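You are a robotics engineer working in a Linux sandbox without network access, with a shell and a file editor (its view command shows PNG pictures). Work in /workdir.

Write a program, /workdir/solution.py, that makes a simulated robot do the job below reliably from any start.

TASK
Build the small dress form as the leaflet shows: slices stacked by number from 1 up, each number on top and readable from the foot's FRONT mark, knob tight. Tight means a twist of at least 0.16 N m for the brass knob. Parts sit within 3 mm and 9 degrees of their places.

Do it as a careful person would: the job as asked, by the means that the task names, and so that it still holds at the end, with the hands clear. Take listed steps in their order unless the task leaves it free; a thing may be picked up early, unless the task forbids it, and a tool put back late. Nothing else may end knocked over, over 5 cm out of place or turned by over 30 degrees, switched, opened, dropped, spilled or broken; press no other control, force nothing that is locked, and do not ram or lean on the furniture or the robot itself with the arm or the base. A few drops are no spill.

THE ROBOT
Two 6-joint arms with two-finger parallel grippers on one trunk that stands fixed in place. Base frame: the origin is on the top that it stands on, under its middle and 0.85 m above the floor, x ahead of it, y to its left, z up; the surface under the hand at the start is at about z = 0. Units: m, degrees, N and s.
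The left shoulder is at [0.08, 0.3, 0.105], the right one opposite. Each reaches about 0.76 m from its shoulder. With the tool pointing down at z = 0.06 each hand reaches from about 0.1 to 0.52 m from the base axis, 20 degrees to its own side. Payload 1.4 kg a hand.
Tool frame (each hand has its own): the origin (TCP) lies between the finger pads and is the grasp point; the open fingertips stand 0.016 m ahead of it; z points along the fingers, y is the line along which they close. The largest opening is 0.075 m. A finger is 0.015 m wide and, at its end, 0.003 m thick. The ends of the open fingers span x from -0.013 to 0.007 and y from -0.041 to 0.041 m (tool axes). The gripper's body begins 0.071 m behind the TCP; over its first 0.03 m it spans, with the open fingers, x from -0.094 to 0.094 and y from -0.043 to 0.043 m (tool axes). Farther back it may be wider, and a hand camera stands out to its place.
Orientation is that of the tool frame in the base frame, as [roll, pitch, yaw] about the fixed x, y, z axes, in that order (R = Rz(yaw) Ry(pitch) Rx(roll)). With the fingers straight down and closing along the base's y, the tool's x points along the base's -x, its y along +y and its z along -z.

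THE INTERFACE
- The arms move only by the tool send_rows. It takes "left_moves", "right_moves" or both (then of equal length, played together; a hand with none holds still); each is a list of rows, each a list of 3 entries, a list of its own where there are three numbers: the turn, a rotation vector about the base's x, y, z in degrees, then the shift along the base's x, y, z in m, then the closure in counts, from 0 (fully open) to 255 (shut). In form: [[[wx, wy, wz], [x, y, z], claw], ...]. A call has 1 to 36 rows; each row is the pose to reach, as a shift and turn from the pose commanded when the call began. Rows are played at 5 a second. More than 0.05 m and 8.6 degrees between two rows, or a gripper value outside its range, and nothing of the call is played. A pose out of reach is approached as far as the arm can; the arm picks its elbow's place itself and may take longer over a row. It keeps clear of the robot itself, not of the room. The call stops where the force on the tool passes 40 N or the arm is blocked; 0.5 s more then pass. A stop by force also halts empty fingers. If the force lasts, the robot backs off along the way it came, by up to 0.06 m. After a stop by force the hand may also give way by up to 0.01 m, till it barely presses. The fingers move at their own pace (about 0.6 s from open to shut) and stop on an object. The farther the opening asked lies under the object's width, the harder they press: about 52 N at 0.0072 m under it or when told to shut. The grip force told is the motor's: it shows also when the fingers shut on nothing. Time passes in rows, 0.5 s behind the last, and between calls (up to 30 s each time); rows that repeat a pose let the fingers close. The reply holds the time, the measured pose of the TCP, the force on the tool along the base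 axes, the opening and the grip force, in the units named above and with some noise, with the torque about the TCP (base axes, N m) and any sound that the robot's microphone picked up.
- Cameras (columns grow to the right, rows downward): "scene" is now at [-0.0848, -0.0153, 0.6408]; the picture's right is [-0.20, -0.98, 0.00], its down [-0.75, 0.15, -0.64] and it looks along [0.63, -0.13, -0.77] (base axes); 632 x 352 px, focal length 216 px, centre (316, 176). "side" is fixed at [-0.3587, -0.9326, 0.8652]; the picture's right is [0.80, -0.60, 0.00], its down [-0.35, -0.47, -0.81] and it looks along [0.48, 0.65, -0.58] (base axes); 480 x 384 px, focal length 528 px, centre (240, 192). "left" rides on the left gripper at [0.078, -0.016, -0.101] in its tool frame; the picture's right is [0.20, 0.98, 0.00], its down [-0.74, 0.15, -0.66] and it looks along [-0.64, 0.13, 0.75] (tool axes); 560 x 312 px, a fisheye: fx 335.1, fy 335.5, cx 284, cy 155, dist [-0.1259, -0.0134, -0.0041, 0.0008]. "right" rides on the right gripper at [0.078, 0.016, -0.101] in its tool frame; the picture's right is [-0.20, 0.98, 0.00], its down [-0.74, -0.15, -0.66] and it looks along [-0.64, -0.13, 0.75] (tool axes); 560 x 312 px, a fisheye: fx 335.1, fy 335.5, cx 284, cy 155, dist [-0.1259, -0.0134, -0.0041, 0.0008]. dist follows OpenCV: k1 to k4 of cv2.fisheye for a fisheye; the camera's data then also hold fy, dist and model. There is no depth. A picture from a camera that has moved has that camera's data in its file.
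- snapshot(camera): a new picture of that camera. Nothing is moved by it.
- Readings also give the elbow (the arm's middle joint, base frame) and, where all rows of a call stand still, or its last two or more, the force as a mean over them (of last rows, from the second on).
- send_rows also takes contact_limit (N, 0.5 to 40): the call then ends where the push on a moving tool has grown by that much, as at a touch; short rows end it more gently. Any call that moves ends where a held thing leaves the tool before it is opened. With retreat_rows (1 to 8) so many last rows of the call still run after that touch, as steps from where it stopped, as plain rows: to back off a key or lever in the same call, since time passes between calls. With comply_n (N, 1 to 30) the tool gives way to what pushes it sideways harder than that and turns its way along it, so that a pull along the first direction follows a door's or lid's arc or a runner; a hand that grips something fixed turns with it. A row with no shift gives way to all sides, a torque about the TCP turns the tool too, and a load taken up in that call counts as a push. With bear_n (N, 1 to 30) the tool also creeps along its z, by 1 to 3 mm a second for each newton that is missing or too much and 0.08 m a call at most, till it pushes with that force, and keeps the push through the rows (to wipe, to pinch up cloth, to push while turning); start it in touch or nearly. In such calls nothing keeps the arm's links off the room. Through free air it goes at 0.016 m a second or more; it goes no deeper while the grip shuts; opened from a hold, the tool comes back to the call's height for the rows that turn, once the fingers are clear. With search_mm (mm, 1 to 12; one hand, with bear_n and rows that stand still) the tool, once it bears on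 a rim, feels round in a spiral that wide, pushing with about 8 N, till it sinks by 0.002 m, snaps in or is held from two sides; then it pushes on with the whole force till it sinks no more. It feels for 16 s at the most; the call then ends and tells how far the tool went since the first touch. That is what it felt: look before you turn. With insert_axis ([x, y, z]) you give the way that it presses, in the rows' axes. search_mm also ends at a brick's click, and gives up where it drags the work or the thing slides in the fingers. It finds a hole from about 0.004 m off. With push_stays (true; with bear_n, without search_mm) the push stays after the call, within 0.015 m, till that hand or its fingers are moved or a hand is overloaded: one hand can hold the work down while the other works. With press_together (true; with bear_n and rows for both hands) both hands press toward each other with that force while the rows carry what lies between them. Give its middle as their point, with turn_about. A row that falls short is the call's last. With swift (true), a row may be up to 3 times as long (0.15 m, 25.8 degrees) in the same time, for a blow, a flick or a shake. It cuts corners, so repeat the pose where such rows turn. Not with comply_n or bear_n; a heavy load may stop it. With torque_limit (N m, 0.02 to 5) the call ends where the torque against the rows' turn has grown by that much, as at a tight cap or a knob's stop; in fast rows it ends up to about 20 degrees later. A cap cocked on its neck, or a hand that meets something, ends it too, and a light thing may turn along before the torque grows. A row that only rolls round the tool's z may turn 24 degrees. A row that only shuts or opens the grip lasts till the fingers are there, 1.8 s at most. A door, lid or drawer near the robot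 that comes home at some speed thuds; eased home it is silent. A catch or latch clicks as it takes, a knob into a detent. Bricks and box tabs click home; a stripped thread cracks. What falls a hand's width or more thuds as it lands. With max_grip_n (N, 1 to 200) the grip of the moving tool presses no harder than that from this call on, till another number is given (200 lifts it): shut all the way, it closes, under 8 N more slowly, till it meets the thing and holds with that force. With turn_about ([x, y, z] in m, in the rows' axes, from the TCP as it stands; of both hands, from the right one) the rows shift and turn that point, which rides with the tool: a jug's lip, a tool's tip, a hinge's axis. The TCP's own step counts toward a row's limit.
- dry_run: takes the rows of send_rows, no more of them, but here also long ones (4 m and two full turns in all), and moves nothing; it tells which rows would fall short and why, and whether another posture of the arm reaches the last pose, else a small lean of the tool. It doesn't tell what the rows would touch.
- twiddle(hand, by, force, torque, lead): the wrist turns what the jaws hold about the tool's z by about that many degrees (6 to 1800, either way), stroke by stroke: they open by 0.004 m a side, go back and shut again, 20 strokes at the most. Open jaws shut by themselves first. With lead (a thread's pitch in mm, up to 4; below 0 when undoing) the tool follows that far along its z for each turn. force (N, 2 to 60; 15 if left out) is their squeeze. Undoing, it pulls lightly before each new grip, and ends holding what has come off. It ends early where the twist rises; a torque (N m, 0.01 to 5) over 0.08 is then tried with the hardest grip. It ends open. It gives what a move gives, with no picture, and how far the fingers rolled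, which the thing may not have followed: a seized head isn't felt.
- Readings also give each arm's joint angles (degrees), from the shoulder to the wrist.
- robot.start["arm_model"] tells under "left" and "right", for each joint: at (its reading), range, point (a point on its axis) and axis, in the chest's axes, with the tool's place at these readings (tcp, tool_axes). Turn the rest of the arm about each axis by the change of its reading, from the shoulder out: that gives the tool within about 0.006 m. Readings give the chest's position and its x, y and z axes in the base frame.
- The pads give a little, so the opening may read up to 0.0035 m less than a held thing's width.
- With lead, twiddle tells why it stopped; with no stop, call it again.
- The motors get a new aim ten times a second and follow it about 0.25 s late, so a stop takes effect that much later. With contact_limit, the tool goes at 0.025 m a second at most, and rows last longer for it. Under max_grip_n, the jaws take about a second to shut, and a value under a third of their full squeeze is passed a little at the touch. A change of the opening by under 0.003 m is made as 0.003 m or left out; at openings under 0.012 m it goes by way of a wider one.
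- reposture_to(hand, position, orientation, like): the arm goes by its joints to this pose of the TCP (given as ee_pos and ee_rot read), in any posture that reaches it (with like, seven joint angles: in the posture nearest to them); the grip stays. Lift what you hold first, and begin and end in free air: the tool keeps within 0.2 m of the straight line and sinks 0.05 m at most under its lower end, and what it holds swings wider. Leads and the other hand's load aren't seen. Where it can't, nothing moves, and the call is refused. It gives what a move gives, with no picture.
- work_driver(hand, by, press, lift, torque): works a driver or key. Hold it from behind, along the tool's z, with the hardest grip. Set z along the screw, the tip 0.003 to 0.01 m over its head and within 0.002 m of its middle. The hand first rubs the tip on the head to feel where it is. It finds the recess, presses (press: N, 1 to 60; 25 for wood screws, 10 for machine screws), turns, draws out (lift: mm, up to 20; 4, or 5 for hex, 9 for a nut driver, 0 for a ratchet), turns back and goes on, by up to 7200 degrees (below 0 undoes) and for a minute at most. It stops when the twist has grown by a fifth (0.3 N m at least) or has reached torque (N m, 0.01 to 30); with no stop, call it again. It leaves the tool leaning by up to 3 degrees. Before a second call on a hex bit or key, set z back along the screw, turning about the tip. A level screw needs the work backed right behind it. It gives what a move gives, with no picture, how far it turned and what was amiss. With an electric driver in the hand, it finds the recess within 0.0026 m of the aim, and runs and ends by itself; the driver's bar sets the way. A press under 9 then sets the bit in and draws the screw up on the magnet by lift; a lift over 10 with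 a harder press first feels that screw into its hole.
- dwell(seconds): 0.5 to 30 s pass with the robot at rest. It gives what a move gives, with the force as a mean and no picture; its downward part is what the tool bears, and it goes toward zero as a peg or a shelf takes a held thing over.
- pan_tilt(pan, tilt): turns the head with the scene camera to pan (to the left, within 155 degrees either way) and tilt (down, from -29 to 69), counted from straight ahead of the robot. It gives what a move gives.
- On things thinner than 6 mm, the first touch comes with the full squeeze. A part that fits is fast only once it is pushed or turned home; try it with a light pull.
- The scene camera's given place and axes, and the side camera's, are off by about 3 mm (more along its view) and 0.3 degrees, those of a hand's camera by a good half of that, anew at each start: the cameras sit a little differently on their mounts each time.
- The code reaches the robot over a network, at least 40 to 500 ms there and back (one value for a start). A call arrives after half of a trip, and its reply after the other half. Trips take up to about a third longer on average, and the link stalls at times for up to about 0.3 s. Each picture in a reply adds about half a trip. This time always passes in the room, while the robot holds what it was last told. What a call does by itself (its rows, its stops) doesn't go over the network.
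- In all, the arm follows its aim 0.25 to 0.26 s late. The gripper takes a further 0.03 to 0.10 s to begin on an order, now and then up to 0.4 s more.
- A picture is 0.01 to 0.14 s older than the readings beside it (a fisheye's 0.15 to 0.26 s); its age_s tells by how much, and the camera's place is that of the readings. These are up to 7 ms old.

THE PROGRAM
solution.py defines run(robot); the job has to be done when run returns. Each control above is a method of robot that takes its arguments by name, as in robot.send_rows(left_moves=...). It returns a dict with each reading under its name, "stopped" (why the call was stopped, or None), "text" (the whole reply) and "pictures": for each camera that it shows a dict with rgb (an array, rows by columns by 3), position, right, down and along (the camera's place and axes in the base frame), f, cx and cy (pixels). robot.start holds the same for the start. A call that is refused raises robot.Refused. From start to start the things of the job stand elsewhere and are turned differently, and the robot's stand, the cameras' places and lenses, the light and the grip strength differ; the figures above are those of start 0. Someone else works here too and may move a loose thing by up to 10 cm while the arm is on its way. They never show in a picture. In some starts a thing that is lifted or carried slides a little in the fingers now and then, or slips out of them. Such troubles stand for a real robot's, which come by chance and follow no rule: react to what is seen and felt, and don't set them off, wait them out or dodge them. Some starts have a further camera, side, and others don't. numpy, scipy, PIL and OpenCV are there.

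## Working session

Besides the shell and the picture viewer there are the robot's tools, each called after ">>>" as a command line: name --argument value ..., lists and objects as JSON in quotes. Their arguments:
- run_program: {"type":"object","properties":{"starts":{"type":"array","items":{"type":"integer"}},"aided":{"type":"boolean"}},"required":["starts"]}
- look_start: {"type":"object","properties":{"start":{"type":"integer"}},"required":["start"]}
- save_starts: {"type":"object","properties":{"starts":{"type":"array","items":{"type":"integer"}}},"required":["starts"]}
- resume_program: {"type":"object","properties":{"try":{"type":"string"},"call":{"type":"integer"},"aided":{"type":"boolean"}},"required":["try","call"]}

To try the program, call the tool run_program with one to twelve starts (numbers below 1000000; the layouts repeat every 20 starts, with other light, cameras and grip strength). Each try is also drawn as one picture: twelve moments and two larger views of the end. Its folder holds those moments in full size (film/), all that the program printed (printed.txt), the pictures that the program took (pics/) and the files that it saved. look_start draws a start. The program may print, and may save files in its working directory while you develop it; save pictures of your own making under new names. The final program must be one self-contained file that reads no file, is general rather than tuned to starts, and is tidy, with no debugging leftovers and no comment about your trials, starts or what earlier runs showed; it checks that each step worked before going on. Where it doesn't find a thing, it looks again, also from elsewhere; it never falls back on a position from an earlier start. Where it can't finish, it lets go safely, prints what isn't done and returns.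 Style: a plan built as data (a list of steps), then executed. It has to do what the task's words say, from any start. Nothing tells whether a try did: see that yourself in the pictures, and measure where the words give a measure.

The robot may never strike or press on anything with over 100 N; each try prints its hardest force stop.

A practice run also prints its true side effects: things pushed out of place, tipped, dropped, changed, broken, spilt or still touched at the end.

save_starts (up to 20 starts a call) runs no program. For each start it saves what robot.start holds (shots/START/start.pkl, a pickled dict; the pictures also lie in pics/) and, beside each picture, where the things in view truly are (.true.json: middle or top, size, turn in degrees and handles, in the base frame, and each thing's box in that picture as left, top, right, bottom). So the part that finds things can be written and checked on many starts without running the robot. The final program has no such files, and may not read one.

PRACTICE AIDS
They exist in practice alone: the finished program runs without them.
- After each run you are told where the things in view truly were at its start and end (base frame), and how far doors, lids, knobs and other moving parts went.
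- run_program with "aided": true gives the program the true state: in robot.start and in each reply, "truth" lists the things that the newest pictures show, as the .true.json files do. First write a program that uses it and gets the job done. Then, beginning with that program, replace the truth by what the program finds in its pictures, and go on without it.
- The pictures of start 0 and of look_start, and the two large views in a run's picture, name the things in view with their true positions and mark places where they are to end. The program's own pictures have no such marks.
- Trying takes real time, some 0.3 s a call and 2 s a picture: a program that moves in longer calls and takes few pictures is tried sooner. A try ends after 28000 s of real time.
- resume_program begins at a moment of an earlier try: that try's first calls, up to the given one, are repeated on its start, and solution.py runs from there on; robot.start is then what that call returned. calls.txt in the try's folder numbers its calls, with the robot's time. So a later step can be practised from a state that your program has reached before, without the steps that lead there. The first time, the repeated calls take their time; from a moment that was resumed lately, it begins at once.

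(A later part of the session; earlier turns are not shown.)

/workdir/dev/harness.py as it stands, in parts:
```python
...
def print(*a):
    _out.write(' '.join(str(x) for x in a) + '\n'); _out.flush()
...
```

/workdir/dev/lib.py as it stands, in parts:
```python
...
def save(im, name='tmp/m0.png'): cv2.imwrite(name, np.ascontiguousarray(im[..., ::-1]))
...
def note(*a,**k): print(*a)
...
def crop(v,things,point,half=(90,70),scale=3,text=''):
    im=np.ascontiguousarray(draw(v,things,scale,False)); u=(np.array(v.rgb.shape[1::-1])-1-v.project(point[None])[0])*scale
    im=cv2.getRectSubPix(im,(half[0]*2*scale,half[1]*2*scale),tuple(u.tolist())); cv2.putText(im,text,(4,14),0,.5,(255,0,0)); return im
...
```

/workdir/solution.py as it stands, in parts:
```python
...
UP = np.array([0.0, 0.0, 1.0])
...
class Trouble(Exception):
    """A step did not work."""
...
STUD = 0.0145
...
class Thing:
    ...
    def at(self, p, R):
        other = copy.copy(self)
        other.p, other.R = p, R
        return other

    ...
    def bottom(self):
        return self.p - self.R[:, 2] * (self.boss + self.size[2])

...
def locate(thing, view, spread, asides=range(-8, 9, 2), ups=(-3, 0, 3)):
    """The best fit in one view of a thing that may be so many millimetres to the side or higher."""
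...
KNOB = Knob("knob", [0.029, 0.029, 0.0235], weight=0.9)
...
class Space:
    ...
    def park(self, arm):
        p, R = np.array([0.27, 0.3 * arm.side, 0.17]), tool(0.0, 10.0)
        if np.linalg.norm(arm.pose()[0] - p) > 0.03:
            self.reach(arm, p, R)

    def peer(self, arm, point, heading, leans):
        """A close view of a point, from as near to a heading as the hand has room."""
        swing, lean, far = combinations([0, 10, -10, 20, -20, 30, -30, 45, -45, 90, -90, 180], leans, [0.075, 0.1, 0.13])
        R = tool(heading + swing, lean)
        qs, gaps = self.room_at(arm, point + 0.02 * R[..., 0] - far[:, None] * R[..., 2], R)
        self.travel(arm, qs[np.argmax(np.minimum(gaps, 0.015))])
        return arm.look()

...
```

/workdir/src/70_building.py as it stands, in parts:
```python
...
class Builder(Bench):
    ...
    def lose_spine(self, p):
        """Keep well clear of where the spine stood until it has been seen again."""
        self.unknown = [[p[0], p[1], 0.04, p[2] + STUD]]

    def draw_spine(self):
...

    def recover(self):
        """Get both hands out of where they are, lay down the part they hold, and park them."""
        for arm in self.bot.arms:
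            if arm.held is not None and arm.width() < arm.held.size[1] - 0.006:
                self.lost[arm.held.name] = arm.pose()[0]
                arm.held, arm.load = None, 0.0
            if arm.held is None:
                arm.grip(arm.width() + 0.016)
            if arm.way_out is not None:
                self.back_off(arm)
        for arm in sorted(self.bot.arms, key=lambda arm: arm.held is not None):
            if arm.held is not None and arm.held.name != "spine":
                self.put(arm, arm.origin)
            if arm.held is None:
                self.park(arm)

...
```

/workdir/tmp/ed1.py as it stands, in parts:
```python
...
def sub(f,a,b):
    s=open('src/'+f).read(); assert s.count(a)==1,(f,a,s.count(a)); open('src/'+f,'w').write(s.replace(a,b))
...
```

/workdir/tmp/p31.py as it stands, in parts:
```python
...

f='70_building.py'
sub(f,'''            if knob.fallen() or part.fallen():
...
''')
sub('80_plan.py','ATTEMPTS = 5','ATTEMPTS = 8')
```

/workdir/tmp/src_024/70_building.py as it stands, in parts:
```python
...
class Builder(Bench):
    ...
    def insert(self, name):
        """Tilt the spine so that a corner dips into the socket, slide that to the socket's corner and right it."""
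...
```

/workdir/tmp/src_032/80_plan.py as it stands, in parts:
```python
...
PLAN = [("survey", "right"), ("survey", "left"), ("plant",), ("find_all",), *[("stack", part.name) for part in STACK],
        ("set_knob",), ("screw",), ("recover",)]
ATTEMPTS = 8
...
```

View /workdir/tmp/m0.png

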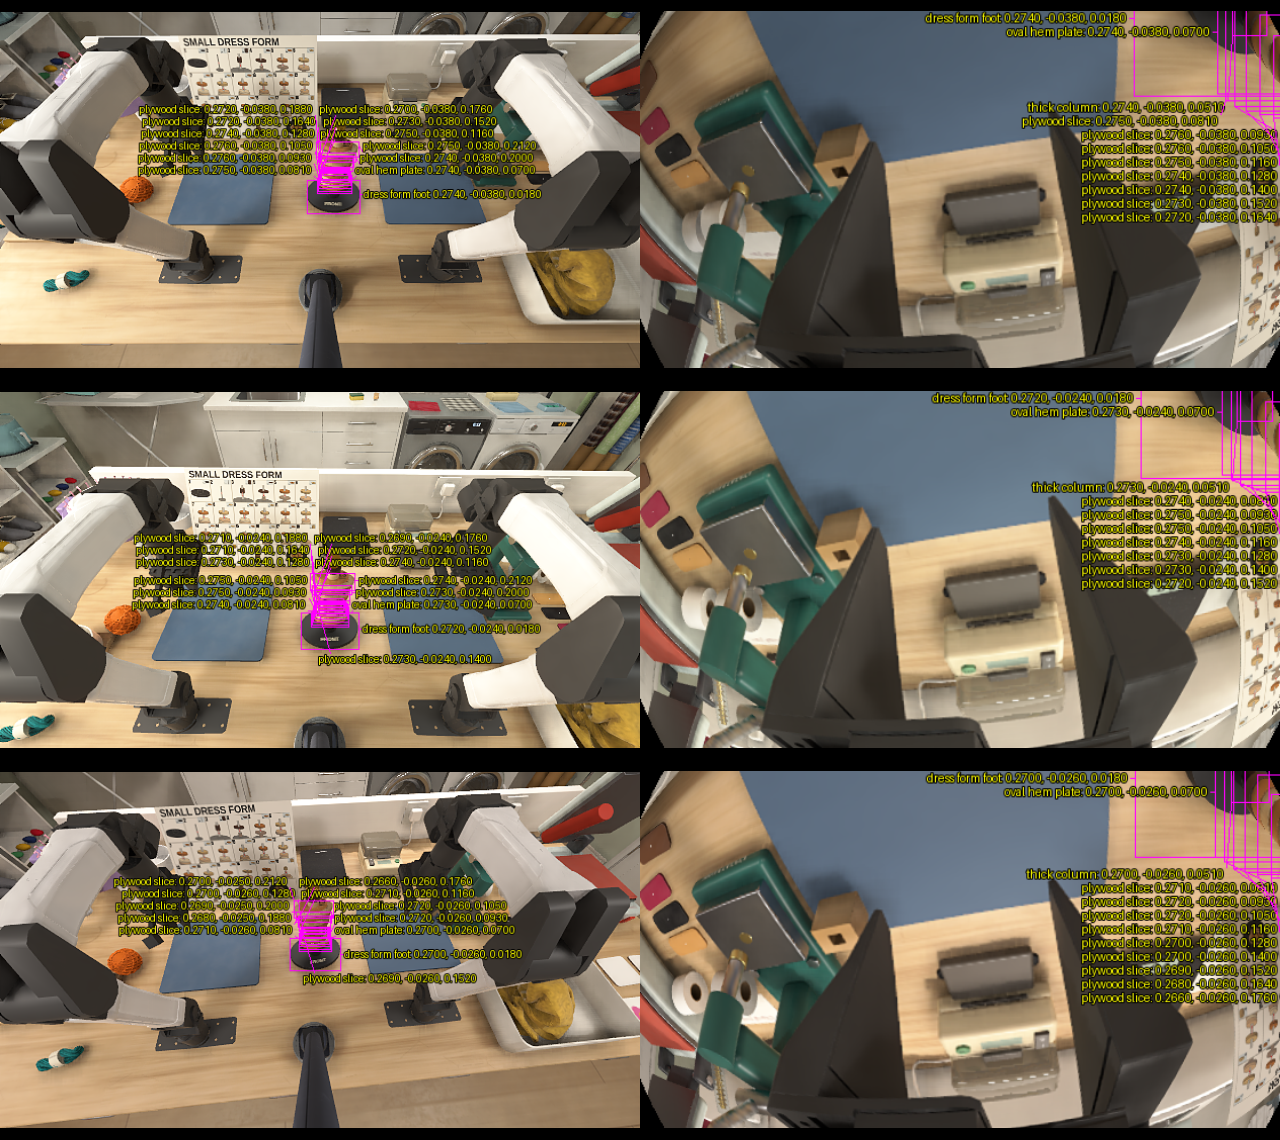

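```bash
cd /workdir; python - <<'E'
import sys; sys.path.insert(0,'dev')
from ed1 import *
sub('70_building.py','''    def recover(self):''','''    def check_knob(self):
        """See that the tight knob has come down onto the cap."""
        cap = self.stacked[-1]
        view = self.peer(self.bot.left, cap.p + 0.012 * UP, -30, [55, 62])
        self.park(self.bot.left)
        cap = locate(cap, view, [0.002, 0.002, 0.003, 0.01, 0.01, 0])
        knob = locate(KNOB.at(cap.p + KNOB.size[2] * UP, cap.R), view, [0.001, 0.001, 0.002, 0.01, 0.01, 0], [0], range(-2, 9, 2))
        note("check", "%.2f %.2f" % (cap.support, knob.support), (knob.bottom() - cap.p) * 1e3, thing=knob)
        if min(cap.support, knob.support) > 0.5 and knob.bottom()[2] - cap.p[2] > 0.003:
            raise Trouble("the knob is not down on the cap")

    def recover(self):''')
sub('80_plan.py','''("screw",), ("recover",)]''','''("screw",), ("recover",), ("check_knob",)]''')
sub('70_building.py','''        self.unknown = [[p[0], p[1], 0.04, p[2] + STUD]]
''','''        self.unknown = [[*p[:2], 0.04, p[2] + STUD]]
''')
E
Q=1 python dev/fake.py 017_start109 | cut -c1-150; python dev/final.py; rm -rf tmp/src_033; cp -r src tmp/src_033; cp solution.py tmp/final_033.py; python -c "import solution; print(len(solution.PLAN))"
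```

```text
foot 0,0,0 [280.41 -21.09  38.01]
017_start109
    carry slice 2 right merit -4.7 heading -87 lean 32 roll -0 to yaw 135
    carry slice 2 left merit -1.0 heading -45 lean 15 roll 0 to yaw -150
    carry slice 13 left merit -1.0 heading 1 lean 15 roll 0 to yaw -150
    strokes 0.0 -80.0
    steady [-0.69  2.74  5.32  6.76  5.31  3.68  0.31]
  cpu 64.11059403419495 sim 2426.4
undefined set()
unused {'run'}
1960 lines; longest 142
25
```

>>> run_program --starts '[536,504,506,508,510,511,513,514,515,517,518,509]'

```text
start 536: the program ran to its end; ended at 4046 s after 1407 calls; force stops 0; side effects: none; picture: runs/033_start536/film.png
truly, at the start (base frame, m): dress form foot middle [0.276, -0.037, 0.018], turned -91.0 degrees; square spine middle [0.39, -0.427, 0.142], turned -90.0 degrees; thick column middle [0.346, -0.452, 0.023], turned 12.0 degrees; oval hem plate middle [0.305, -0.347, 0.013], turned -90.0 degrees; plywood slice middle [0.305, 0.289, 0.014], turned -90.0 degrees; plywood slice middle [0.222, -0.414, 0.014], turned -90.0 degrees; plywood slice middle [0.4, 0.38, 0.014], turned -10.0 degrees; plywood slice middle [0.222, 0.187, 0.014], turned -90.0 degrees; plywood slice middle [0.202, -0.325, 0.014], turned 0.0 degrees; plywood slice middle [0.222, 0.276, 0.014], turned -90.0 degrees; plywood slice middle [0.305, 0.389, 0.014], turned -90.0 degrees; plywood slice middle [0.305, 0.185, 0.014], turned -90.0 degrees; plywood slice middle [0.222, -0.225, 0.014], turned -90.0 degrees; plywood slice middle [0.388, 0.189, 0.014], turned -90.0 degrees; plywood slice middle [0.305, -0.234, 0.014], turned -90.0 degrees; plywood slice middle [0.212, 0.355, 0.014], turned 160.0 degrees
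truly, at the end (base frame, m): dress form foot middle [0.272, -0.039, 0.018], turned -96.0 degrees; square spine middle [0.272, -0.038, 0.142], turned -8.0 degrees; thick column middle [0.272, -0.039, 0.051], turned 171.0 degrees; oval hem plate middle [0.272, -0.038, 0.07], turned 81.0 degrees; plywood slice middle [0.273, -0.039, 0.081], turned -99.0 degrees; plywood slice middle [0.274, -0.039, 0.093], turned -99.0 degrees; plywood slice middle [0.274, -0.039, 0.105], turned -99.0 degrees; plywood slice middle [0.273, -0.039, 0.116], turned -99.0 degrees; plywood slice middle [0.272, -0.038, 0.128], turned -99.0 degrees; plywood slice middle [0.272, -0.038, 0.14], turned -99.0 degrees; plywood slice middle [0.271, -0.038, 0.152], turned -99.0 degrees; plywood slice middle [0.27, -0.038, 0.164], turned -99.0 degrees; plywood slice middle [0.268, -0.038, 0.176], turned -99.0 degrees; plywood slice middle [0.27, -0.038, 0.188], turned -99.0 degrees; plywood slice middle [0.272, -0.038, 0.2], turned -99.0 degrees; plywood slice middle [0.273, -0.039, 0.212], turned -99.0 degrees
stack neck: the fingers missed the neck
stack neck: the fingers missed the neck
stack neck: the fingers missed the neck
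The dress form is built and its knob is tight.

start 504: the program ran to its end; ended at 4100 s after 1268 calls; force stops 0; side effects: none; picture: runs/033_start504/film.png
truly, at the start (base frame, m): dress form foot middle [0.271, -0.032, 0.018], turned -89.0 degrees; square spine middle [0.39, -0.427, 0.142], turned -90.0 degrees; thick column middle [0.42, -0.213, 0.023], turned -15.0 degrees; oval hem plate middle [0.305, -0.347, 0.013], turned -90.0 degrees; plywood slice middle [0.294, 0.286, 0.014], turned -91.0 degrees; plywood slice middle [0.222, -0.414, 0.014], turned -90.0 degrees; plywood slice middle [0.379, 0.375, 0.014], turned -91.0 degrees; plywood slice middle [0.208, 0.186, 0.014], turned -91.0 degrees; plywood slice middle [0.222, -0.317, 0.014], turned -90.0 degrees; plywood slice middle [0.21, 0.275, 0.014], turned -91.0 degrees; plywood slice middle [0.296, 0.386, 0.014], turned -91.0 degrees; plywood slice middle [0.291, 0.182, 0.014], turned -91.0 degrees; plywood slice middle [0.222, -0.225, 0.014], turned -90.0 degrees; plywood slice middle [0.374, 0.184, 0.014], turned -91.0 degrees; plywood slice middle [0.305, -0.234, 0.014], turned -90.0 degrees; plywood slice middle [0.213, 0.373, 0.014], turned -91.0 degrees
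truly, at the end (base frame, m): dress form foot middle [0.271, -0.032, 0.018], turned -89.0 degrees; square spine middle [0.271, -0.032, 0.142], turned -1.0 degrees; thick column middle [0.271, -0.032, 0.051], turned -2.0 degrees; oval hem plate middle [0.271, -0.032, 0.07], turned 88.0 degrees; plywood slice middle [0.272, -0.032, 0.081], turned -92.0 degrees; plywood slice middle [0.273, -0.032, 0.093], turned -92.0 degrees; plywood slice middle [0.273, -0.032, 0.105], turned -92.0 degrees; plywood slice middle [0.272, -0.032, 0.116], turned -92.0 degrees; plywood slice middle [0.271, -0.032, 0.128], turned -92.0 degrees; plywood slice middle [0.271, -0.032, 0.14], turned -92.0 degrees; plywood slice middle [0.27, -0.032, 0.152], turned -92.0 degrees; plywood slice middle [0.269, -0.032, 0.164], turned -92.0 degrees; plywood slice middle [0.267, -0.032, 0.176], turned -92.0 degrees; plywood slice middle [0.269, -0.032, 0.188], turned -92.0 degrees; plywood slice middle [0.271, -0.032, 0.2], turned -92.0 degrees; plywood slice middle [0.272, -0.032, 0.212], turned -92.0 degrees
The dress form is built and its knob is tight.

start 506: the program ran to its end; ended at 3493 s after 1229 calls; force stops 0; side effects: none; picture: runs/033_start506/film.png
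truly, at the start (base frame, m): dress form foot middle [0.272, -0.023, 0.018], turned -91.0 degrees; square spine middle [0.39, -0.427, 0.142], turned -90.0 degrees; thick column middle [0.367, -0.229, 0.023], turned 131.0 degrees; oval hem plate middle [0.305, -0.347, 0.013], turned -90.0 degrees; plywood slice middle [0.305, 0.289, 0.014], turned -90.0 degrees; plywood slice middle [0.222, -0.414, 0.014], turned -90.0 degrees; plywood slice middle [0.4, 0.392, 0.014], turned -33.0 degrees; plywood slice middle [0.222, 0.187, 0.014], turned -90.0 degrees; plywood slice middle [0.222, -0.317, 0.014], turned -90.0 degrees; plywood slice middle [0.222, 0.276, 0.014], turned -90.0 degrees; plywood slice middle [0.305, 0.389, 0.014], turned -90.0 degrees; plywood slice middle [0.305, 0.185, 0.014], turned -90.0 degrees; plywood slice middle [0.222, -0.225, 0.014], turned -90.0 degrees; plywood slice middle [0.401, 0.171, 0.014], turned -31.0 degrees; plywood slice middle [0.305, -0.234, 0.014], turned -90.0 degrees; plywood slice middle [0.222, 0.374, 0.014], turned -90.0 degrees
truly, at the end (base frame, m): dress form foot middle [0.273, -0.023, 0.018], turned -91.0 degrees; square spine middle [0.273, -0.023, 0.142], turned -4.0 degrees; thick column middle [0.273, -0.023, 0.051], turned -91.0 degrees; oval hem plate middle [0.273, -0.023, 0.07], turned 89.0 degrees; plywood slice middle [0.274, -0.023, 0.081], turned -91.0 degrees; plywood slice middle [0.275, -0.023, 0.093], turned -91.0 degrees; plywood slice middle [0.275, -0.023, 0.105], turned -91.0 degrees; plywood slice middle [0.274, -0.023, 0.116], turned -91.0 degrees; plywood slice middle [0.273, -0.023, 0.128], turned -91.0 degrees; plywood slice middle [0.273, -0.023, 0.14], turned -91.0 degrees; plywood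 slice middle [0.272, -0.023, 0.152], turned -91.0 degrees; plywood slice middle [0.271, -0.023, 0.164], turned -91.0 degrees; plywood slice middle [0.269, -0.023, 0.176], turned -91.0 degrees; plywood slice middle [0.271, -0.023, 0.188], turned -91.0 degrees; plywood slice middle [0.273, -0.023, 0.2], turned -91.0 degrees; plywood slice middle [0.274, -0.023, 0.212], turned -91.0 degrees
The dress form is built and its knob is tight.

start 508: the program ran to its end; ended at 3977 s after 1290 calls; force stops 0; side effects: none; picture: runs/033_start508/film.png
truly, at the start (base frame, m): dress form foot middle [0.272, -0.021, 0.018], turned -89.0 degrees; square spine middle [0.39, -0.427, 0.142], turned -90.0 degrees; thick column middle [0.376, -0.198, 0.023], turned -49.0 degrees; oval hem plate middle [0.305, -0.347, 0.013], turned -90.0 degrees; plywood slice middle [0.305, 0.289, 0.014], turned -90.0 degrees; plywood slice middle [0.222, -0.414, 0.014], turned -90.0 degrees; plywood slice middle [0.388, 0.38, 0.014], turned -90.0 degrees; plywood slice middle [0.222, 0.187, 0.014], turned -90.0 degrees; plywood slice middle [0.222, -0.317, 0.014], turned -90.0 degrees; plywood slice middle [0.222, 0.276, 0.014], turned -90.0 degrees; plywood slice middle [0.305, 0.389, 0.014], turned -90.0 degrees; plywood slice middle [0.305, 0.185, 0.014], turned -90.0 degrees; plywood slice middle [0.222, -0.225, 0.014], turned -90.0 degrees; plywood slice middle [0.388, 0.189, 0.014], turned -90.0 degrees; plywood slice middle [0.305, -0.234, 0.014], turned -90.0 degrees; plywood slice middle [0.222, 0.374, 0.014], turned -90.0 degrees
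truly, at the end (base frame, m): dress form foot middle [0.272, -0.021, 0.018], turned -89.0 degrees; square spine middle [0.272, -0.021, 0.142], turned -1.0 degrees; thick column middle [0.272, -0.021, 0.051], turned -91.0 degrees; oval hem plate middle [0.272, -0.021, 0.07], turned 89.0 degrees; plywood slice middle [0.273, -0.021, 0.081], turned -91.0 degrees; plywood slice middle [0.274, -0.021, 0.093], turned -91.0 degrees; plywood slice middle [0.274, -0.021, 0.105], turned -91.0 degrees; plywood slice middle [0.273, -0.021, 0.116], turned -91.0 degrees; plywood slice middle [0.272, -0.021, 0.128], turned -91.0 degrees; plywood slice middle [0.272, -0.021, 0.14], turned -91.0 degrees; plywood slice middle [0.271, -0.021, 0.152], turned -91.0 degrees; plywood slice middle [0.27, -0.021, 0.164], turned -91.0 degrees; plywood slice middle [0.268, -0.021, 0.176], turned -91.0 degrees; plywood slice middle [0.27, -0.021, 0.188], turned -91.0 degrees; plywood slice middle [0.272, -0.021, 0.2], turned -91.0 degrees; plywood slice middle [0.273, -0.021, 0.212], turned -91.0 degrees
stack slice 3: the slice 3 stuck on the spine
The dress form is built and its knob is tight.

start 510: the program ran to its end; ended at 3672 s after 1306 calls; force stops 0; side effects: none; picture: runs/033_start510/film.png
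truly, at the start (base frame, m): dress form foot middle [0.285, -0.02, 0.018], turned -90.0 degrees; square spine middle [0.39, -0.427, 0.142], turned -90.0 degrees; thick column middle [0.39, -0.222, 0.023], turned -90.0 degrees; oval hem plate middle [0.305, -0.347, 0.013], turned -90.0 degrees; plywood slice middle [0.305, 0.289, 0.014], turned -90.0 degrees; plywood slice middle [0.222, -0.414, 0.014], turned -90.0 degrees; plywood slice middle [0.388, 0.38, 0.014], turned -90.0 degrees; plywood slice middle [0.222, 0.187, 0.014], turned -90.0 degrees; plywood slice middle [0.222, -0.317, 0.014], turned -90.0 degrees; plywood slice middle [0.222, 0.276, 0.014], turned -90.0 degrees; plywood slice middle [0.305, 0.389, 0.014], turned -90.0 degrees; plywood slice middle [0.305, 0.185, 0.014], turned -90.0 degrees; plywood slice middle [0.222, -0.225, 0.014], turned -90.0 degrees; plywood slice middle [0.388, 0.189, 0.014], turned -90.0 degrees; plywood slice middle [0.305, -0.234, 0.014], turned -90.0 degrees; plywood slice middle [0.222, 0.374, 0.014], turned -90.0 degrees
truly, at the end (base frame, m): dress form foot middle [0.285, -0.02, 0.018], turned -90.0 degrees; square spine middle [0.285, -0.02, 0.142], turned -3.0 degrees; thick column middle [0.285, -0.02, 0.051], turned 178.0 degrees; oval hem plate middle [0.285, -0.02, 0.07], turned 88.0 degrees; plywood slice middle [0.286, -0.02, 0.081], turned -92.0 degrees; plywood slice middle [0.287, -0.02, 0.093], turned -92.0 degrees; plywood slice middle [0.287, -0.02, 0.105], turned -92.0 degrees; plywood slice middle [0.286, -0.02, 0.116], turned -92.0 degrees; plywood slice middle [0.285, -0.02, 0.128], turned -92.0 degrees; plywood slice middle [0.285, -0.02, 0.14], turned -92.0 degrees; plywood slice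 middle [0.284, -0.02, 0.152], turned -93.0 degrees; plywood slice middle [0.283, -0.019, 0.164], turned -93.0 degrees; plywood slice middle [0.281, -0.019, 0.176], turned -93.0 degrees; plywood slice middle [0.283, -0.019, 0.188], turned -92.0 degrees; plywood slice middle [0.285, -0.02, 0.2], turned -92.0 degrees; plywood slice middle [0.286, -0.02, 0.212], turned -92.0 degrees
stack slice 8: the slice 8 stuck on the spine
The dress form is built and its knob is tight.

start 511: the program ran to its end; ended at 3888 s after 1351 calls; force stops 0; side effects: none; picture: runs/033_start511/film.png
truly, at the start (base frame, m): dress form foot middle [0.272, -0.027, 0.018], turned -91.0 degrees; square spine middle [0.39, -0.427, 0.142], turned -90.0 degrees; thick column middle [0.418, -0.214, 0.023], turned 136.0 degrees; oval hem plate middle [0.305, -0.347, 0.013], turned -90.0 degrees; plywood slice middle [0.305, 0.289, 0.014], turned -90.0 degrees; plywood slice middle [0.222, -0.414, 0.014], turned -90.0 degrees; plywood slice middle [0.388, 0.38, 0.014], turned -90.0 degrees; plywood slice middle [0.222, 0.187, 0.014], turned -90.0 degrees; plywood slice middle [0.222, -0.317, 0.014], turned -90.0 degrees; plywood slice middle [0.222, 0.276, 0.014], turned -90.0 degrees; plywood slice middle [0.305, 0.389, 0.014], turned -90.0 degrees; plywood slice middle [0.305, 0.185, 0.014], turned -90.0 degrees; plywood slice middle [0.222, -0.225, 0.014], turned -90.0 degrees; plywood slice middle [0.388, 0.189, 0.014], turned -90.0 degrees; plywood slice middle [0.305, -0.234, 0.014], turned -90.0 degrees; plywood slice middle [0.222, 0.374, 0.014], turned -90.0 degrees
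truly, at the end (base frame, m): dress form foot middle [0.272, -0.027, 0.018], turned -91.0 degrees; square spine middle [0.272, -0.027, 0.142], turned -3.0 degrees; thick column middle [0.272, -0.027, 0.051], turned -3.0 degrees; oval hem plate middle [0.272, -0.027, 0.07], turned 87.0 degrees; plywood slice middle [0.273, -0.027, 0.081], turned -93.0 degrees; plywood slice middle [0.274, -0.027, 0.093], turned -93.0 degrees; plywood slice middle [0.274, -0.027, 0.105], turned -93.0 degrees; plywood slice middle [0.273, -0.027, 0.116], turned -93.0 degrees; plywood slice middle [0.272, -0.027, 0.128], turned -93.0 degrees; plywood slice middle [0.272, -0.027, 0.14], turned -93.0 degrees; plywood slice middle [0.271, -0.027, 0.152], turned -93.0 degrees; plywood slice middle [0.27, -0.027, 0.164], turned -93.0 degrees; plywood slice middle [0.268, -0.027, 0.176], turned -93.0 degrees; plywood slice middle [0.27, -0.027, 0.188], turned -93.0 degrees; plywood slice middle [0.272, -0.027, 0.2], turned -93.0 degrees; plywood slice middle [0.273, -0.027, 0.212], turned -93.0 degrees
stack slice 1: the fingers did not get around the slice 1
The dress form is built and its knob is tight.

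start 513: the program ran to its end; ended at 3636 s after 1278 calls; force stops 0; side effects: none; picture: runs/033_start513/film.png
truly, at the start (base frame, m): dress form foot middle [0.274, -0.029, 0.018], turned -84.0 degrees; square spine middle [0.39, -0.427, 0.142], turned -90.0 degrees; thick column middle [0.364, -0.231, 0.023], turned 23.0 degrees; oval hem plate middle [0.305, -0.347, 0.013], turned -90.0 degrees; plywood slice middle [0.305, 0.289, 0.014], turned -90.0 degrees; plywood slice middle [0.222, -0.414, 0.014], turned -90.0 degrees; plywood slice middle [0.388, 0.38, 0.014], turned -90.0 degrees; plywood slice middle [0.222, 0.187, 0.014], turned -90.0 degrees; plywood slice middle [0.222, -0.317, 0.014], turned -90.0 degrees; plywood slice middle [0.222, 0.276, 0.014], turned -90.0 degrees; plywood slice middle [0.305, 0.389, 0.014], turned -90.0 degrees; plywood slice middle [0.305, 0.185, 0.014], turned -90.0 degrees; plywood slice middle [0.222, -0.225, 0.014], turned -90.0 degrees; plywood slice middle [0.388, 0.189, 0.014], turned -90.0 degrees; plywood slice middle [0.305, -0.234, 0.014], turned -90.0 degrees; plywood slice middle [0.222, 0.374, 0.014], turned -90.0 degrees
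truly, at the end (base frame, m): dress form foot middle [0.274, -0.029, 0.018], turned -84.0 degrees; square spine middle [0.274, -0.028, 0.142], turned 4.0 degrees; thick column middle [0.274, -0.029, 0.051], turned 95.0 degrees; oval hem plate middle [0.274, -0.028, 0.07], turned 95.0 degrees; plywood slice middle [0.275, -0.028, 0.081], turned -85.0 degrees; plywood slice middle [0.276, -0.028, 0.093], turned -85.0 degrees; plywood slice middle [0.276, -0.028, 0.105], turned -86.0 degrees; plywood slice middle [0.275, -0.028, 0.116], turned -86.0 degrees; plywood slice middle [0.274, -0.028, 0.128], turned -86.0 degrees; plywood slice middle [0.274, -0.028, 0.14], turned -86.0 degrees; plywood slice middle [0.273, -0.028, 0.152], turned -86.0 degrees; plywood slice middle [0.271, -0.028, 0.164], turned -87.0 degrees; plywood slice middle [0.269, -0.028, 0.176], turned -86.0 degrees; plywood slice middle [0.271, -0.028, 0.188], turned -86.0 degrees; plywood slice middle [0.273, -0.028, 0.2], turned -86.0 degrees; plywood slice middle [0.274, -0.028, 0.212], turned -86.0 degrees
The dress form is built and its knob is tight.

start 514: the program ran to its end; ended at 3548 s after 1267 calls; force stops 0; side effects: none; picture: runs/033_start514/film.png
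truly, at the start (base frame, m): dress form foot middle [0.285, -0.02, 0.018], turned -90.0 degrees; square spine middle [0.39, -0.427, 0.142], turned -90.0 degrees; thick column middle [0.412, -0.19, 0.023], turned -18.0 degrees; oval hem plate middle [0.305, -0.347, 0.013], turned -90.0 degrees; plywood slice middle [0.305, 0.289, 0.014], turned -90.0 degrees; plywood slice middle [0.222, -0.414, 0.014], turned -90.0 degrees; plywood slice middle [0.395, 0.388, 0.014], turned -162.0 degrees; plywood slice middle [0.222, 0.187, 0.014], turned -90.0 degrees; plywood slice middle [0.222, -0.317, 0.014], turned -90.0 degrees; plywood slice middle [0.222, 0.276, 0.014], turned -90.0 degrees; plywood slice middle [0.305, 0.389, 0.014], turned -90.0 degrees; plywood slice middle [0.305, 0.185, 0.014], turned -90.0 degrees; plywood slice middle [0.222, -0.225, 0.014], turned -90.0 degrees; plywood slice middle [0.388, 0.189, 0.014], turned -90.0 degrees; plywood slice middle [0.305, -0.234, 0.014], turned -90.0 degrees; plywood slice middle [0.213, 0.381, 0.014], turned -138.0 degrees
truly, at the end (base frame, m): dress form foot middle [0.285, -0.02, 0.018], turned -90.0 degrees; square spine middle [0.284, -0.02, 0.142], turned -2.0 degrees; thick column middle [0.285, -0.02, 0.051], turned -92.0 degrees; oval hem plate middle [0.285, -0.02, 0.07], turned 88.0 degrees; plywood slice middle [0.285, -0.02, 0.081], turned -92.0 degrees; plywood slice middle [0.286, -0.02, 0.093], turned -92.0 degrees; plywood slice middle [0.286, -0.02, 0.105], turned -92.0 degrees; plywood slice middle [0.285, -0.02, 0.116], turned -92.0 degrees; plywood slice middle [0.284, -0.02, 0.128], turned -92.0 degrees; plywood slice middle [0.284, -0.02, 0.14], turned -92.0 degrees; plywood slice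 middle [0.283, -0.02, 0.152], turned -92.0 degrees; plywood slice middle [0.282, -0.02, 0.164], turned -92.0 degrees; plywood slice middle [0.28, -0.019, 0.176], turned -92.0 degrees; plywood slice middle [0.282, -0.02, 0.188], turned -92.0 degrees; plywood slice middle [0.284, -0.02, 0.2], turned -92.0 degrees; plywood slice middle [0.285, -0.02, 0.212], turned -92.0 degrees
The dress form is built and its knob is tight.

start 515: the program ran to its end; ended at 3621 s after 1294 calls; force stops 0; side effects: none; picture: runs/033_start515/film.png
truly, at the start (base frame, m): dress form foot middle [0.271, -0.03, 0.018], turned -84.0 degrees; square spine middle [0.39, -0.427, 0.142], turned -90.0 degrees; thick column middle [0.404, -0.211, 0.023], turned -123.0 degrees; oval hem plate middle [0.305, -0.347, 0.013], turned -90.0 degrees; plywood slice middle [0.305, 0.289, 0.014], turned -90.0 degrees; plywood slice middle [0.222, -0.414, 0.014], turned -90.0 degrees; plywood slice middle [0.388, 0.38, 0.014], turned -90.0 degrees; plywood slice middle [0.222, 0.187, 0.014], turned -90.0 degrees; plywood slice middle [0.222, -0.317, 0.014], turned -90.0 degrees; plywood slice middle [0.222, 0.276, 0.014], turned -90.0 degrees; plywood slice middle [0.305, 0.389, 0.014], turned -90.0 degrees; plywood slice middle [0.305, 0.185, 0.014], turned -90.0 degrees; plywood slice middle [0.222, -0.225, 0.014], turned -90.0 degrees; plywood slice middle [0.388, 0.189, 0.014], turned -90.0 degrees; plywood slice middle [0.305, -0.234, 0.014], turned -90.0 degrees; plywood slice middle [0.222, 0.374, 0.014], turned -90.0 degrees
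truly, at the end (base frame, m): dress form foot middle [0.271, -0.03, 0.018], turned -84.0 degrees; square spine middle [0.27, -0.03, 0.142], turned 4.0 degrees; thick column middle [0.271, -0.03, 0.051], turned -177.0 degrees; oval hem plate middle [0.271, -0.03, 0.07], turned 94.0 degrees; plywood slice middle [0.271, -0.03, 0.081], turned -87.0 degrees; plywood slice middle [0.272, -0.03, 0.093], turned -87.0 degrees; plywood slice middle [0.272, -0.03, 0.105], turned -87.0 degrees; plywood slice middle [0.271, -0.03, 0.116], turned -87.0 degrees; plywood slice middle [0.27, -0.03, 0.128], turned -87.0 degrees; plywood slice middle [0.27, -0.03, 0.14], turned -87.0 degrees; plywood slice middle [0.269, -0.03, 0.152], turned -87.0 degrees; plywood slice middle [0.268, -0.03, 0.164], turned -87.0 degrees; plywood slice middle [0.266, -0.03, 0.176], turned -87.0 degrees; plywood slice middle [0.268, -0.03, 0.188], turned -87.0 degrees; plywood slice middle [0.27, -0.03, 0.2], turned -87.0 degrees; plywood slice middle [0.271, -0.03, 0.212], turned -87.0 degrees
stack neck: the fingers missed the neck
The dress form is built and its knob is tight.

start 517: the program ran to its end; ended at 4200 s after 1454 calls; force stops 0; side effects: none; picture: runs/033_start517/film.png
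truly, at the start (base frame, m): dress form foot middle [0.279, -0.033, 0.018], turned -86.0 degrees; square spine middle [0.39, -0.427, 0.142], turned -90.0 degrees; thick column middle [0.415, -0.195, 0.023], turned -151.0 degrees; oval hem plate middle [0.305, -0.347, 0.013], turned -90.0 degrees; plywood slice middle [0.305, 0.289, 0.014], turned -90.0 degrees; plywood slice middle [0.222, -0.414, 0.014], turned -90.0 degrees; plywood slice middle [0.388, 0.38, 0.014], turned -90.0 degrees; plywood slice middle [0.222, 0.187, 0.014], turned -90.0 degrees; plywood slice middle [0.222, -0.317, 0.014], turned -90.0 degrees; plywood slice middle [0.222, 0.276, 0.014], turned -90.0 degrees; plywood slice middle [0.305, 0.389, 0.014], turned -90.0 degrees; plywood slice middle [0.305, 0.185, 0.014], turned -90.0 degrees; plywood slice middle [0.222, -0.225, 0.014], turned -90.0 degrees; plywood slice middle [0.388, 0.189, 0.014], turned -90.0 degrees; plywood slice middle [0.305, -0.234, 0.014], turned -90.0 degrees; plywood slice middle [0.222, 0.374, 0.014], turned -90.0 degrees
truly, at the end (base frame, m): dress form foot middle [0.28, -0.032, 0.018], turned -85.0 degrees; square spine middle [0.28, -0.033, 0.142], turned 2.0 degrees; thick column middle [0.279, -0.032, 0.051], turned 3.0 degrees; oval hem plate middle [0.28, -0.032, 0.07], turned 92.0 degrees; plywood slice middle [0.281, -0.032, 0.081], turned -87.0 degrees; plywood slice middle [0.282, -0.032, 0.093], turned -87.0 degrees; plywood slice middle [0.282, -0.032, 0.105], turned -87.0 degrees; plywood slice middle [0.281, -0.032, 0.116], turned -87.0 degrees; plywood slice middle [0.28, -0.033, 0.128], turned -87.0 degrees; plywood slice middle [0.28, -0.033, 0.14], turned -87.0 degrees; plywood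 slice middle [0.279, -0.033, 0.152], turned -87.0 degrees; plywood slice middle [0.278, -0.033, 0.164], turned -87.0 degrees; plywood slice middle [0.276, -0.033, 0.176], turned -87.0 degrees; plywood slice middle [0.278, -0.033, 0.188], turned -87.0 degrees; plywood slice middle [0.28, -0.033, 0.2], turned -87.0 degrees; plywood slice middle [0.281, -0.033, 0.212], turned -87.0 degrees
stack column: the fingers missed the knob
stack hem: the right hand cannot reach
stack slice 5: the slice 5 stuck on the spine
stack slice 9: the slice 9 stuck on the spine
stack slice 10: the slice 10 stuck on the spine
The dress form is built and its knob is tight.

start 518: the program ran to its end; ended at 3925 s after 1327 calls; force stops 0; side effects: none; picture: runs/033_start518/film.png
truly, at the start (base frame, m): dress form foot middle [0.285, -0.02, 0.018], turned -90.0 degrees; square spine middle [0.39, -0.427, 0.142], turned -90.0 degrees; thick column middle [0.439, -0.285, 0.02], turned 18.0 degrees; oval hem plate middle [0.305, -0.347, 0.013], turned -90.0 degrees; plywood slice middle [0.305, 0.289, 0.014], turned -90.0 degrees; plywood slice middle [0.222, -0.414, 0.014], turned -90.0 degrees; plywood slice middle [0.388, 0.38, 0.014], turned -90.0 degrees; plywood slice middle [0.222, 0.187, 0.014], turned -90.0 degrees; plywood slice middle [0.222, -0.317, 0.014], turned -90.0 degrees; plywood slice middle [0.222, 0.276, 0.014], turned -90.0 degrees; plywood slice middle [0.305, 0.389, 0.014], turned -90.0 degrees; plywood slice middle [0.305, 0.185, 0.014], turned -90.0 degrees; plywood slice middle [0.222, -0.225, 0.014], turned -90.0 degrees; plywood slice middle [0.401, 0.193, 0.014], turned -177.0 degrees; plywood slice middle [0.305, -0.234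, 0.014], turned -90.0 degrees; plywood slice middle [0.222, 0.374, 0.014], turned -90.0 degrees
truly, at the end (base frame, m): dress form foot middle [0.285, -0.02, 0.018], turned -90.0 degrees; square spine middle [0.285, -0.019, 0.142], turned -2.0 degrees; thick column middle [0.285, -0.02, 0.051], turned -3.0 degrees; oval hem plate middle [0.285, -0.02, 0.07], turned 88.0 degrees; plywood slice middle [0.286, -0.02, 0.081], turned -92.0 degrees; plywood slice middle [0.287, -0.02, 0.093], turned -92.0 degrees; plywood slice middle [0.287, -0.019, 0.105], turned -92.0 degrees; plywood slice middle [0.286, -0.019, 0.116], turned -92.0 degrees; plywood slice middle [0.285, -0.019, 0.128], turned -92.0 degrees; plywood slice middle [0.285, -0.019, 0.14], turned -92.0 degrees; plywood slice middle [0.284, -0.019, 0.152], turned -92.0 degrees; plywood slice middle [0.283, -0.019, 0.164], turned -92.0 degrees; plywood slice middle [0.281, -0.019, 0.176], turned -92.0 degrees; plywood slice middle [0.282, -0.019, 0.188], turned -92.0 degrees; plywood slice middle [0.284, -0.019, 0.2], turned -92.0 degrees; plywood slice middle [0.285, -0.019, 0.212], turned -92.0 degrees
stack column: the right arm was stopped
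stack column: the right arm was stopped
The dress form is built and its knob is tight.

start 509: the program ran to its end; ended at 3733 s after 1335 calls; force stops 0; side effects: none; picture: runs/033_start509/film.png
truly, at the start (base frame, m): dress form foot middle [0.285, -0.02, 0.018], turned -90.0 degrees; square spine middle [0.399, -0.42, 0.142], turned -88.0 degrees; thick column middle [0.372, -0.204, 0.023], turned 45.0 degrees; oval hem plate middle [0.311, -0.343, 0.013], turned -88.0 degrees; plywood slice middle [0.305, 0.289, 0.014], turned -90.0 degrees; plywood slice middle [0.231, -0.413, 0.014], turned -88.0 degrees; plywood slice middle [0.388, 0.38, 0.014], turned -90.0 degrees; plywood slice middle [0.222, 0.187, 0.014], turned -90.0 degrees; plywood slice middle [0.228, -0.316, 0.014], turned -88.0 degrees; plywood slice middle [0.222, 0.276, 0.014], turned -90.0 degrees; plywood slice middle [0.305, 0.389, 0.014], turned -90.0 degrees; plywood slice middle [0.305, 0.185, 0.014], turned -90.0 degrees; plywood slice middle [0.225, -0.224, 0.014], turned -88.0 degrees; plywood slice middle [0.388, 0.189, 0.014], turned -90.0 degrees; plywood slice middle [0.308, -0.23, 0.014], turned -88.0 degrees; plywood slice middle [0.222, 0.374, 0.014], turned -90.0 degrees
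truly, at the end (base frame, m): dress form foot middle [0.285, -0.02, 0.018], turned -90.0 degrees; square spine middle [0.285, -0.02, 0.142], turned -2.0 degrees; thick column middle [0.285, -0.02, 0.051], turned 88.0 degrees; oval hem plate middle [0.285, -0.02, 0.07], turned 88.0 degrees; plywood slice middle [0.286, -0.02, 0.081], turned -92.0 degrees; plywood slice middle [0.287, -0.02, 0.093], turned -92.0 degrees; plywood slice middle [0.287, -0.02, 0.105], turned -92.0 degrees; plywood slice middle [0.286, -0.02, 0.116], turned -92.0 degrees; plywood slice middle [0.285, -0.02, 0.128], turned -92.0 degrees; plywood slice middle [0.285, -0.02, 0.14], turned -92.0 degrees; plywood slice middle [0.284, -0.02, 0.152], turned -92.0 degrees; plywood slice middle [0.283, -0.02, 0.164], turned -92.0 degrees; plywood slice middle [0.281, -0.02, 0.176], turned -92.0 degrees; plywood slice middle [0.283, -0.02, 0.188], turned -92.0 degrees; plywood slice middle [0.285, -0.02, 0.2], turned -92.0 degrees; plywood slice middle [0.286, -0.02, 0.212], turned -92.0 degrees
stack column: the right arm was stopped
The dress form is built and its knob is tight.
```

```bash
cd /workdir; cmp solution.py tmp/final_033.py && echo same; python - <<'E'
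from PIL import Image, ImageDraw
import glob,os
im=Image.new('RGB',(4*420,3*520))
for i,r in enumerate(sorted(glob.glob('runs/033_start*'))):
    f=sorted(glob.glob(r+'/pics/*.png'),key=lambda f:int(os.path.basename(f).split('_')[0]))[-1]
    a=Image.open(f).convert('RGB').rotate(180); a=a.crop((170,52,380,312)).resize((420,520),Image.BICUBIC); ImageDraw.Draw(a).text((5,5),r[-3:]+' '+os.path.basename(f),fill=(255,0,0)); im.paste(a,(i%4*420,i//4*520))
im.save('tmp/m0.png')
E
```

```text
same
```

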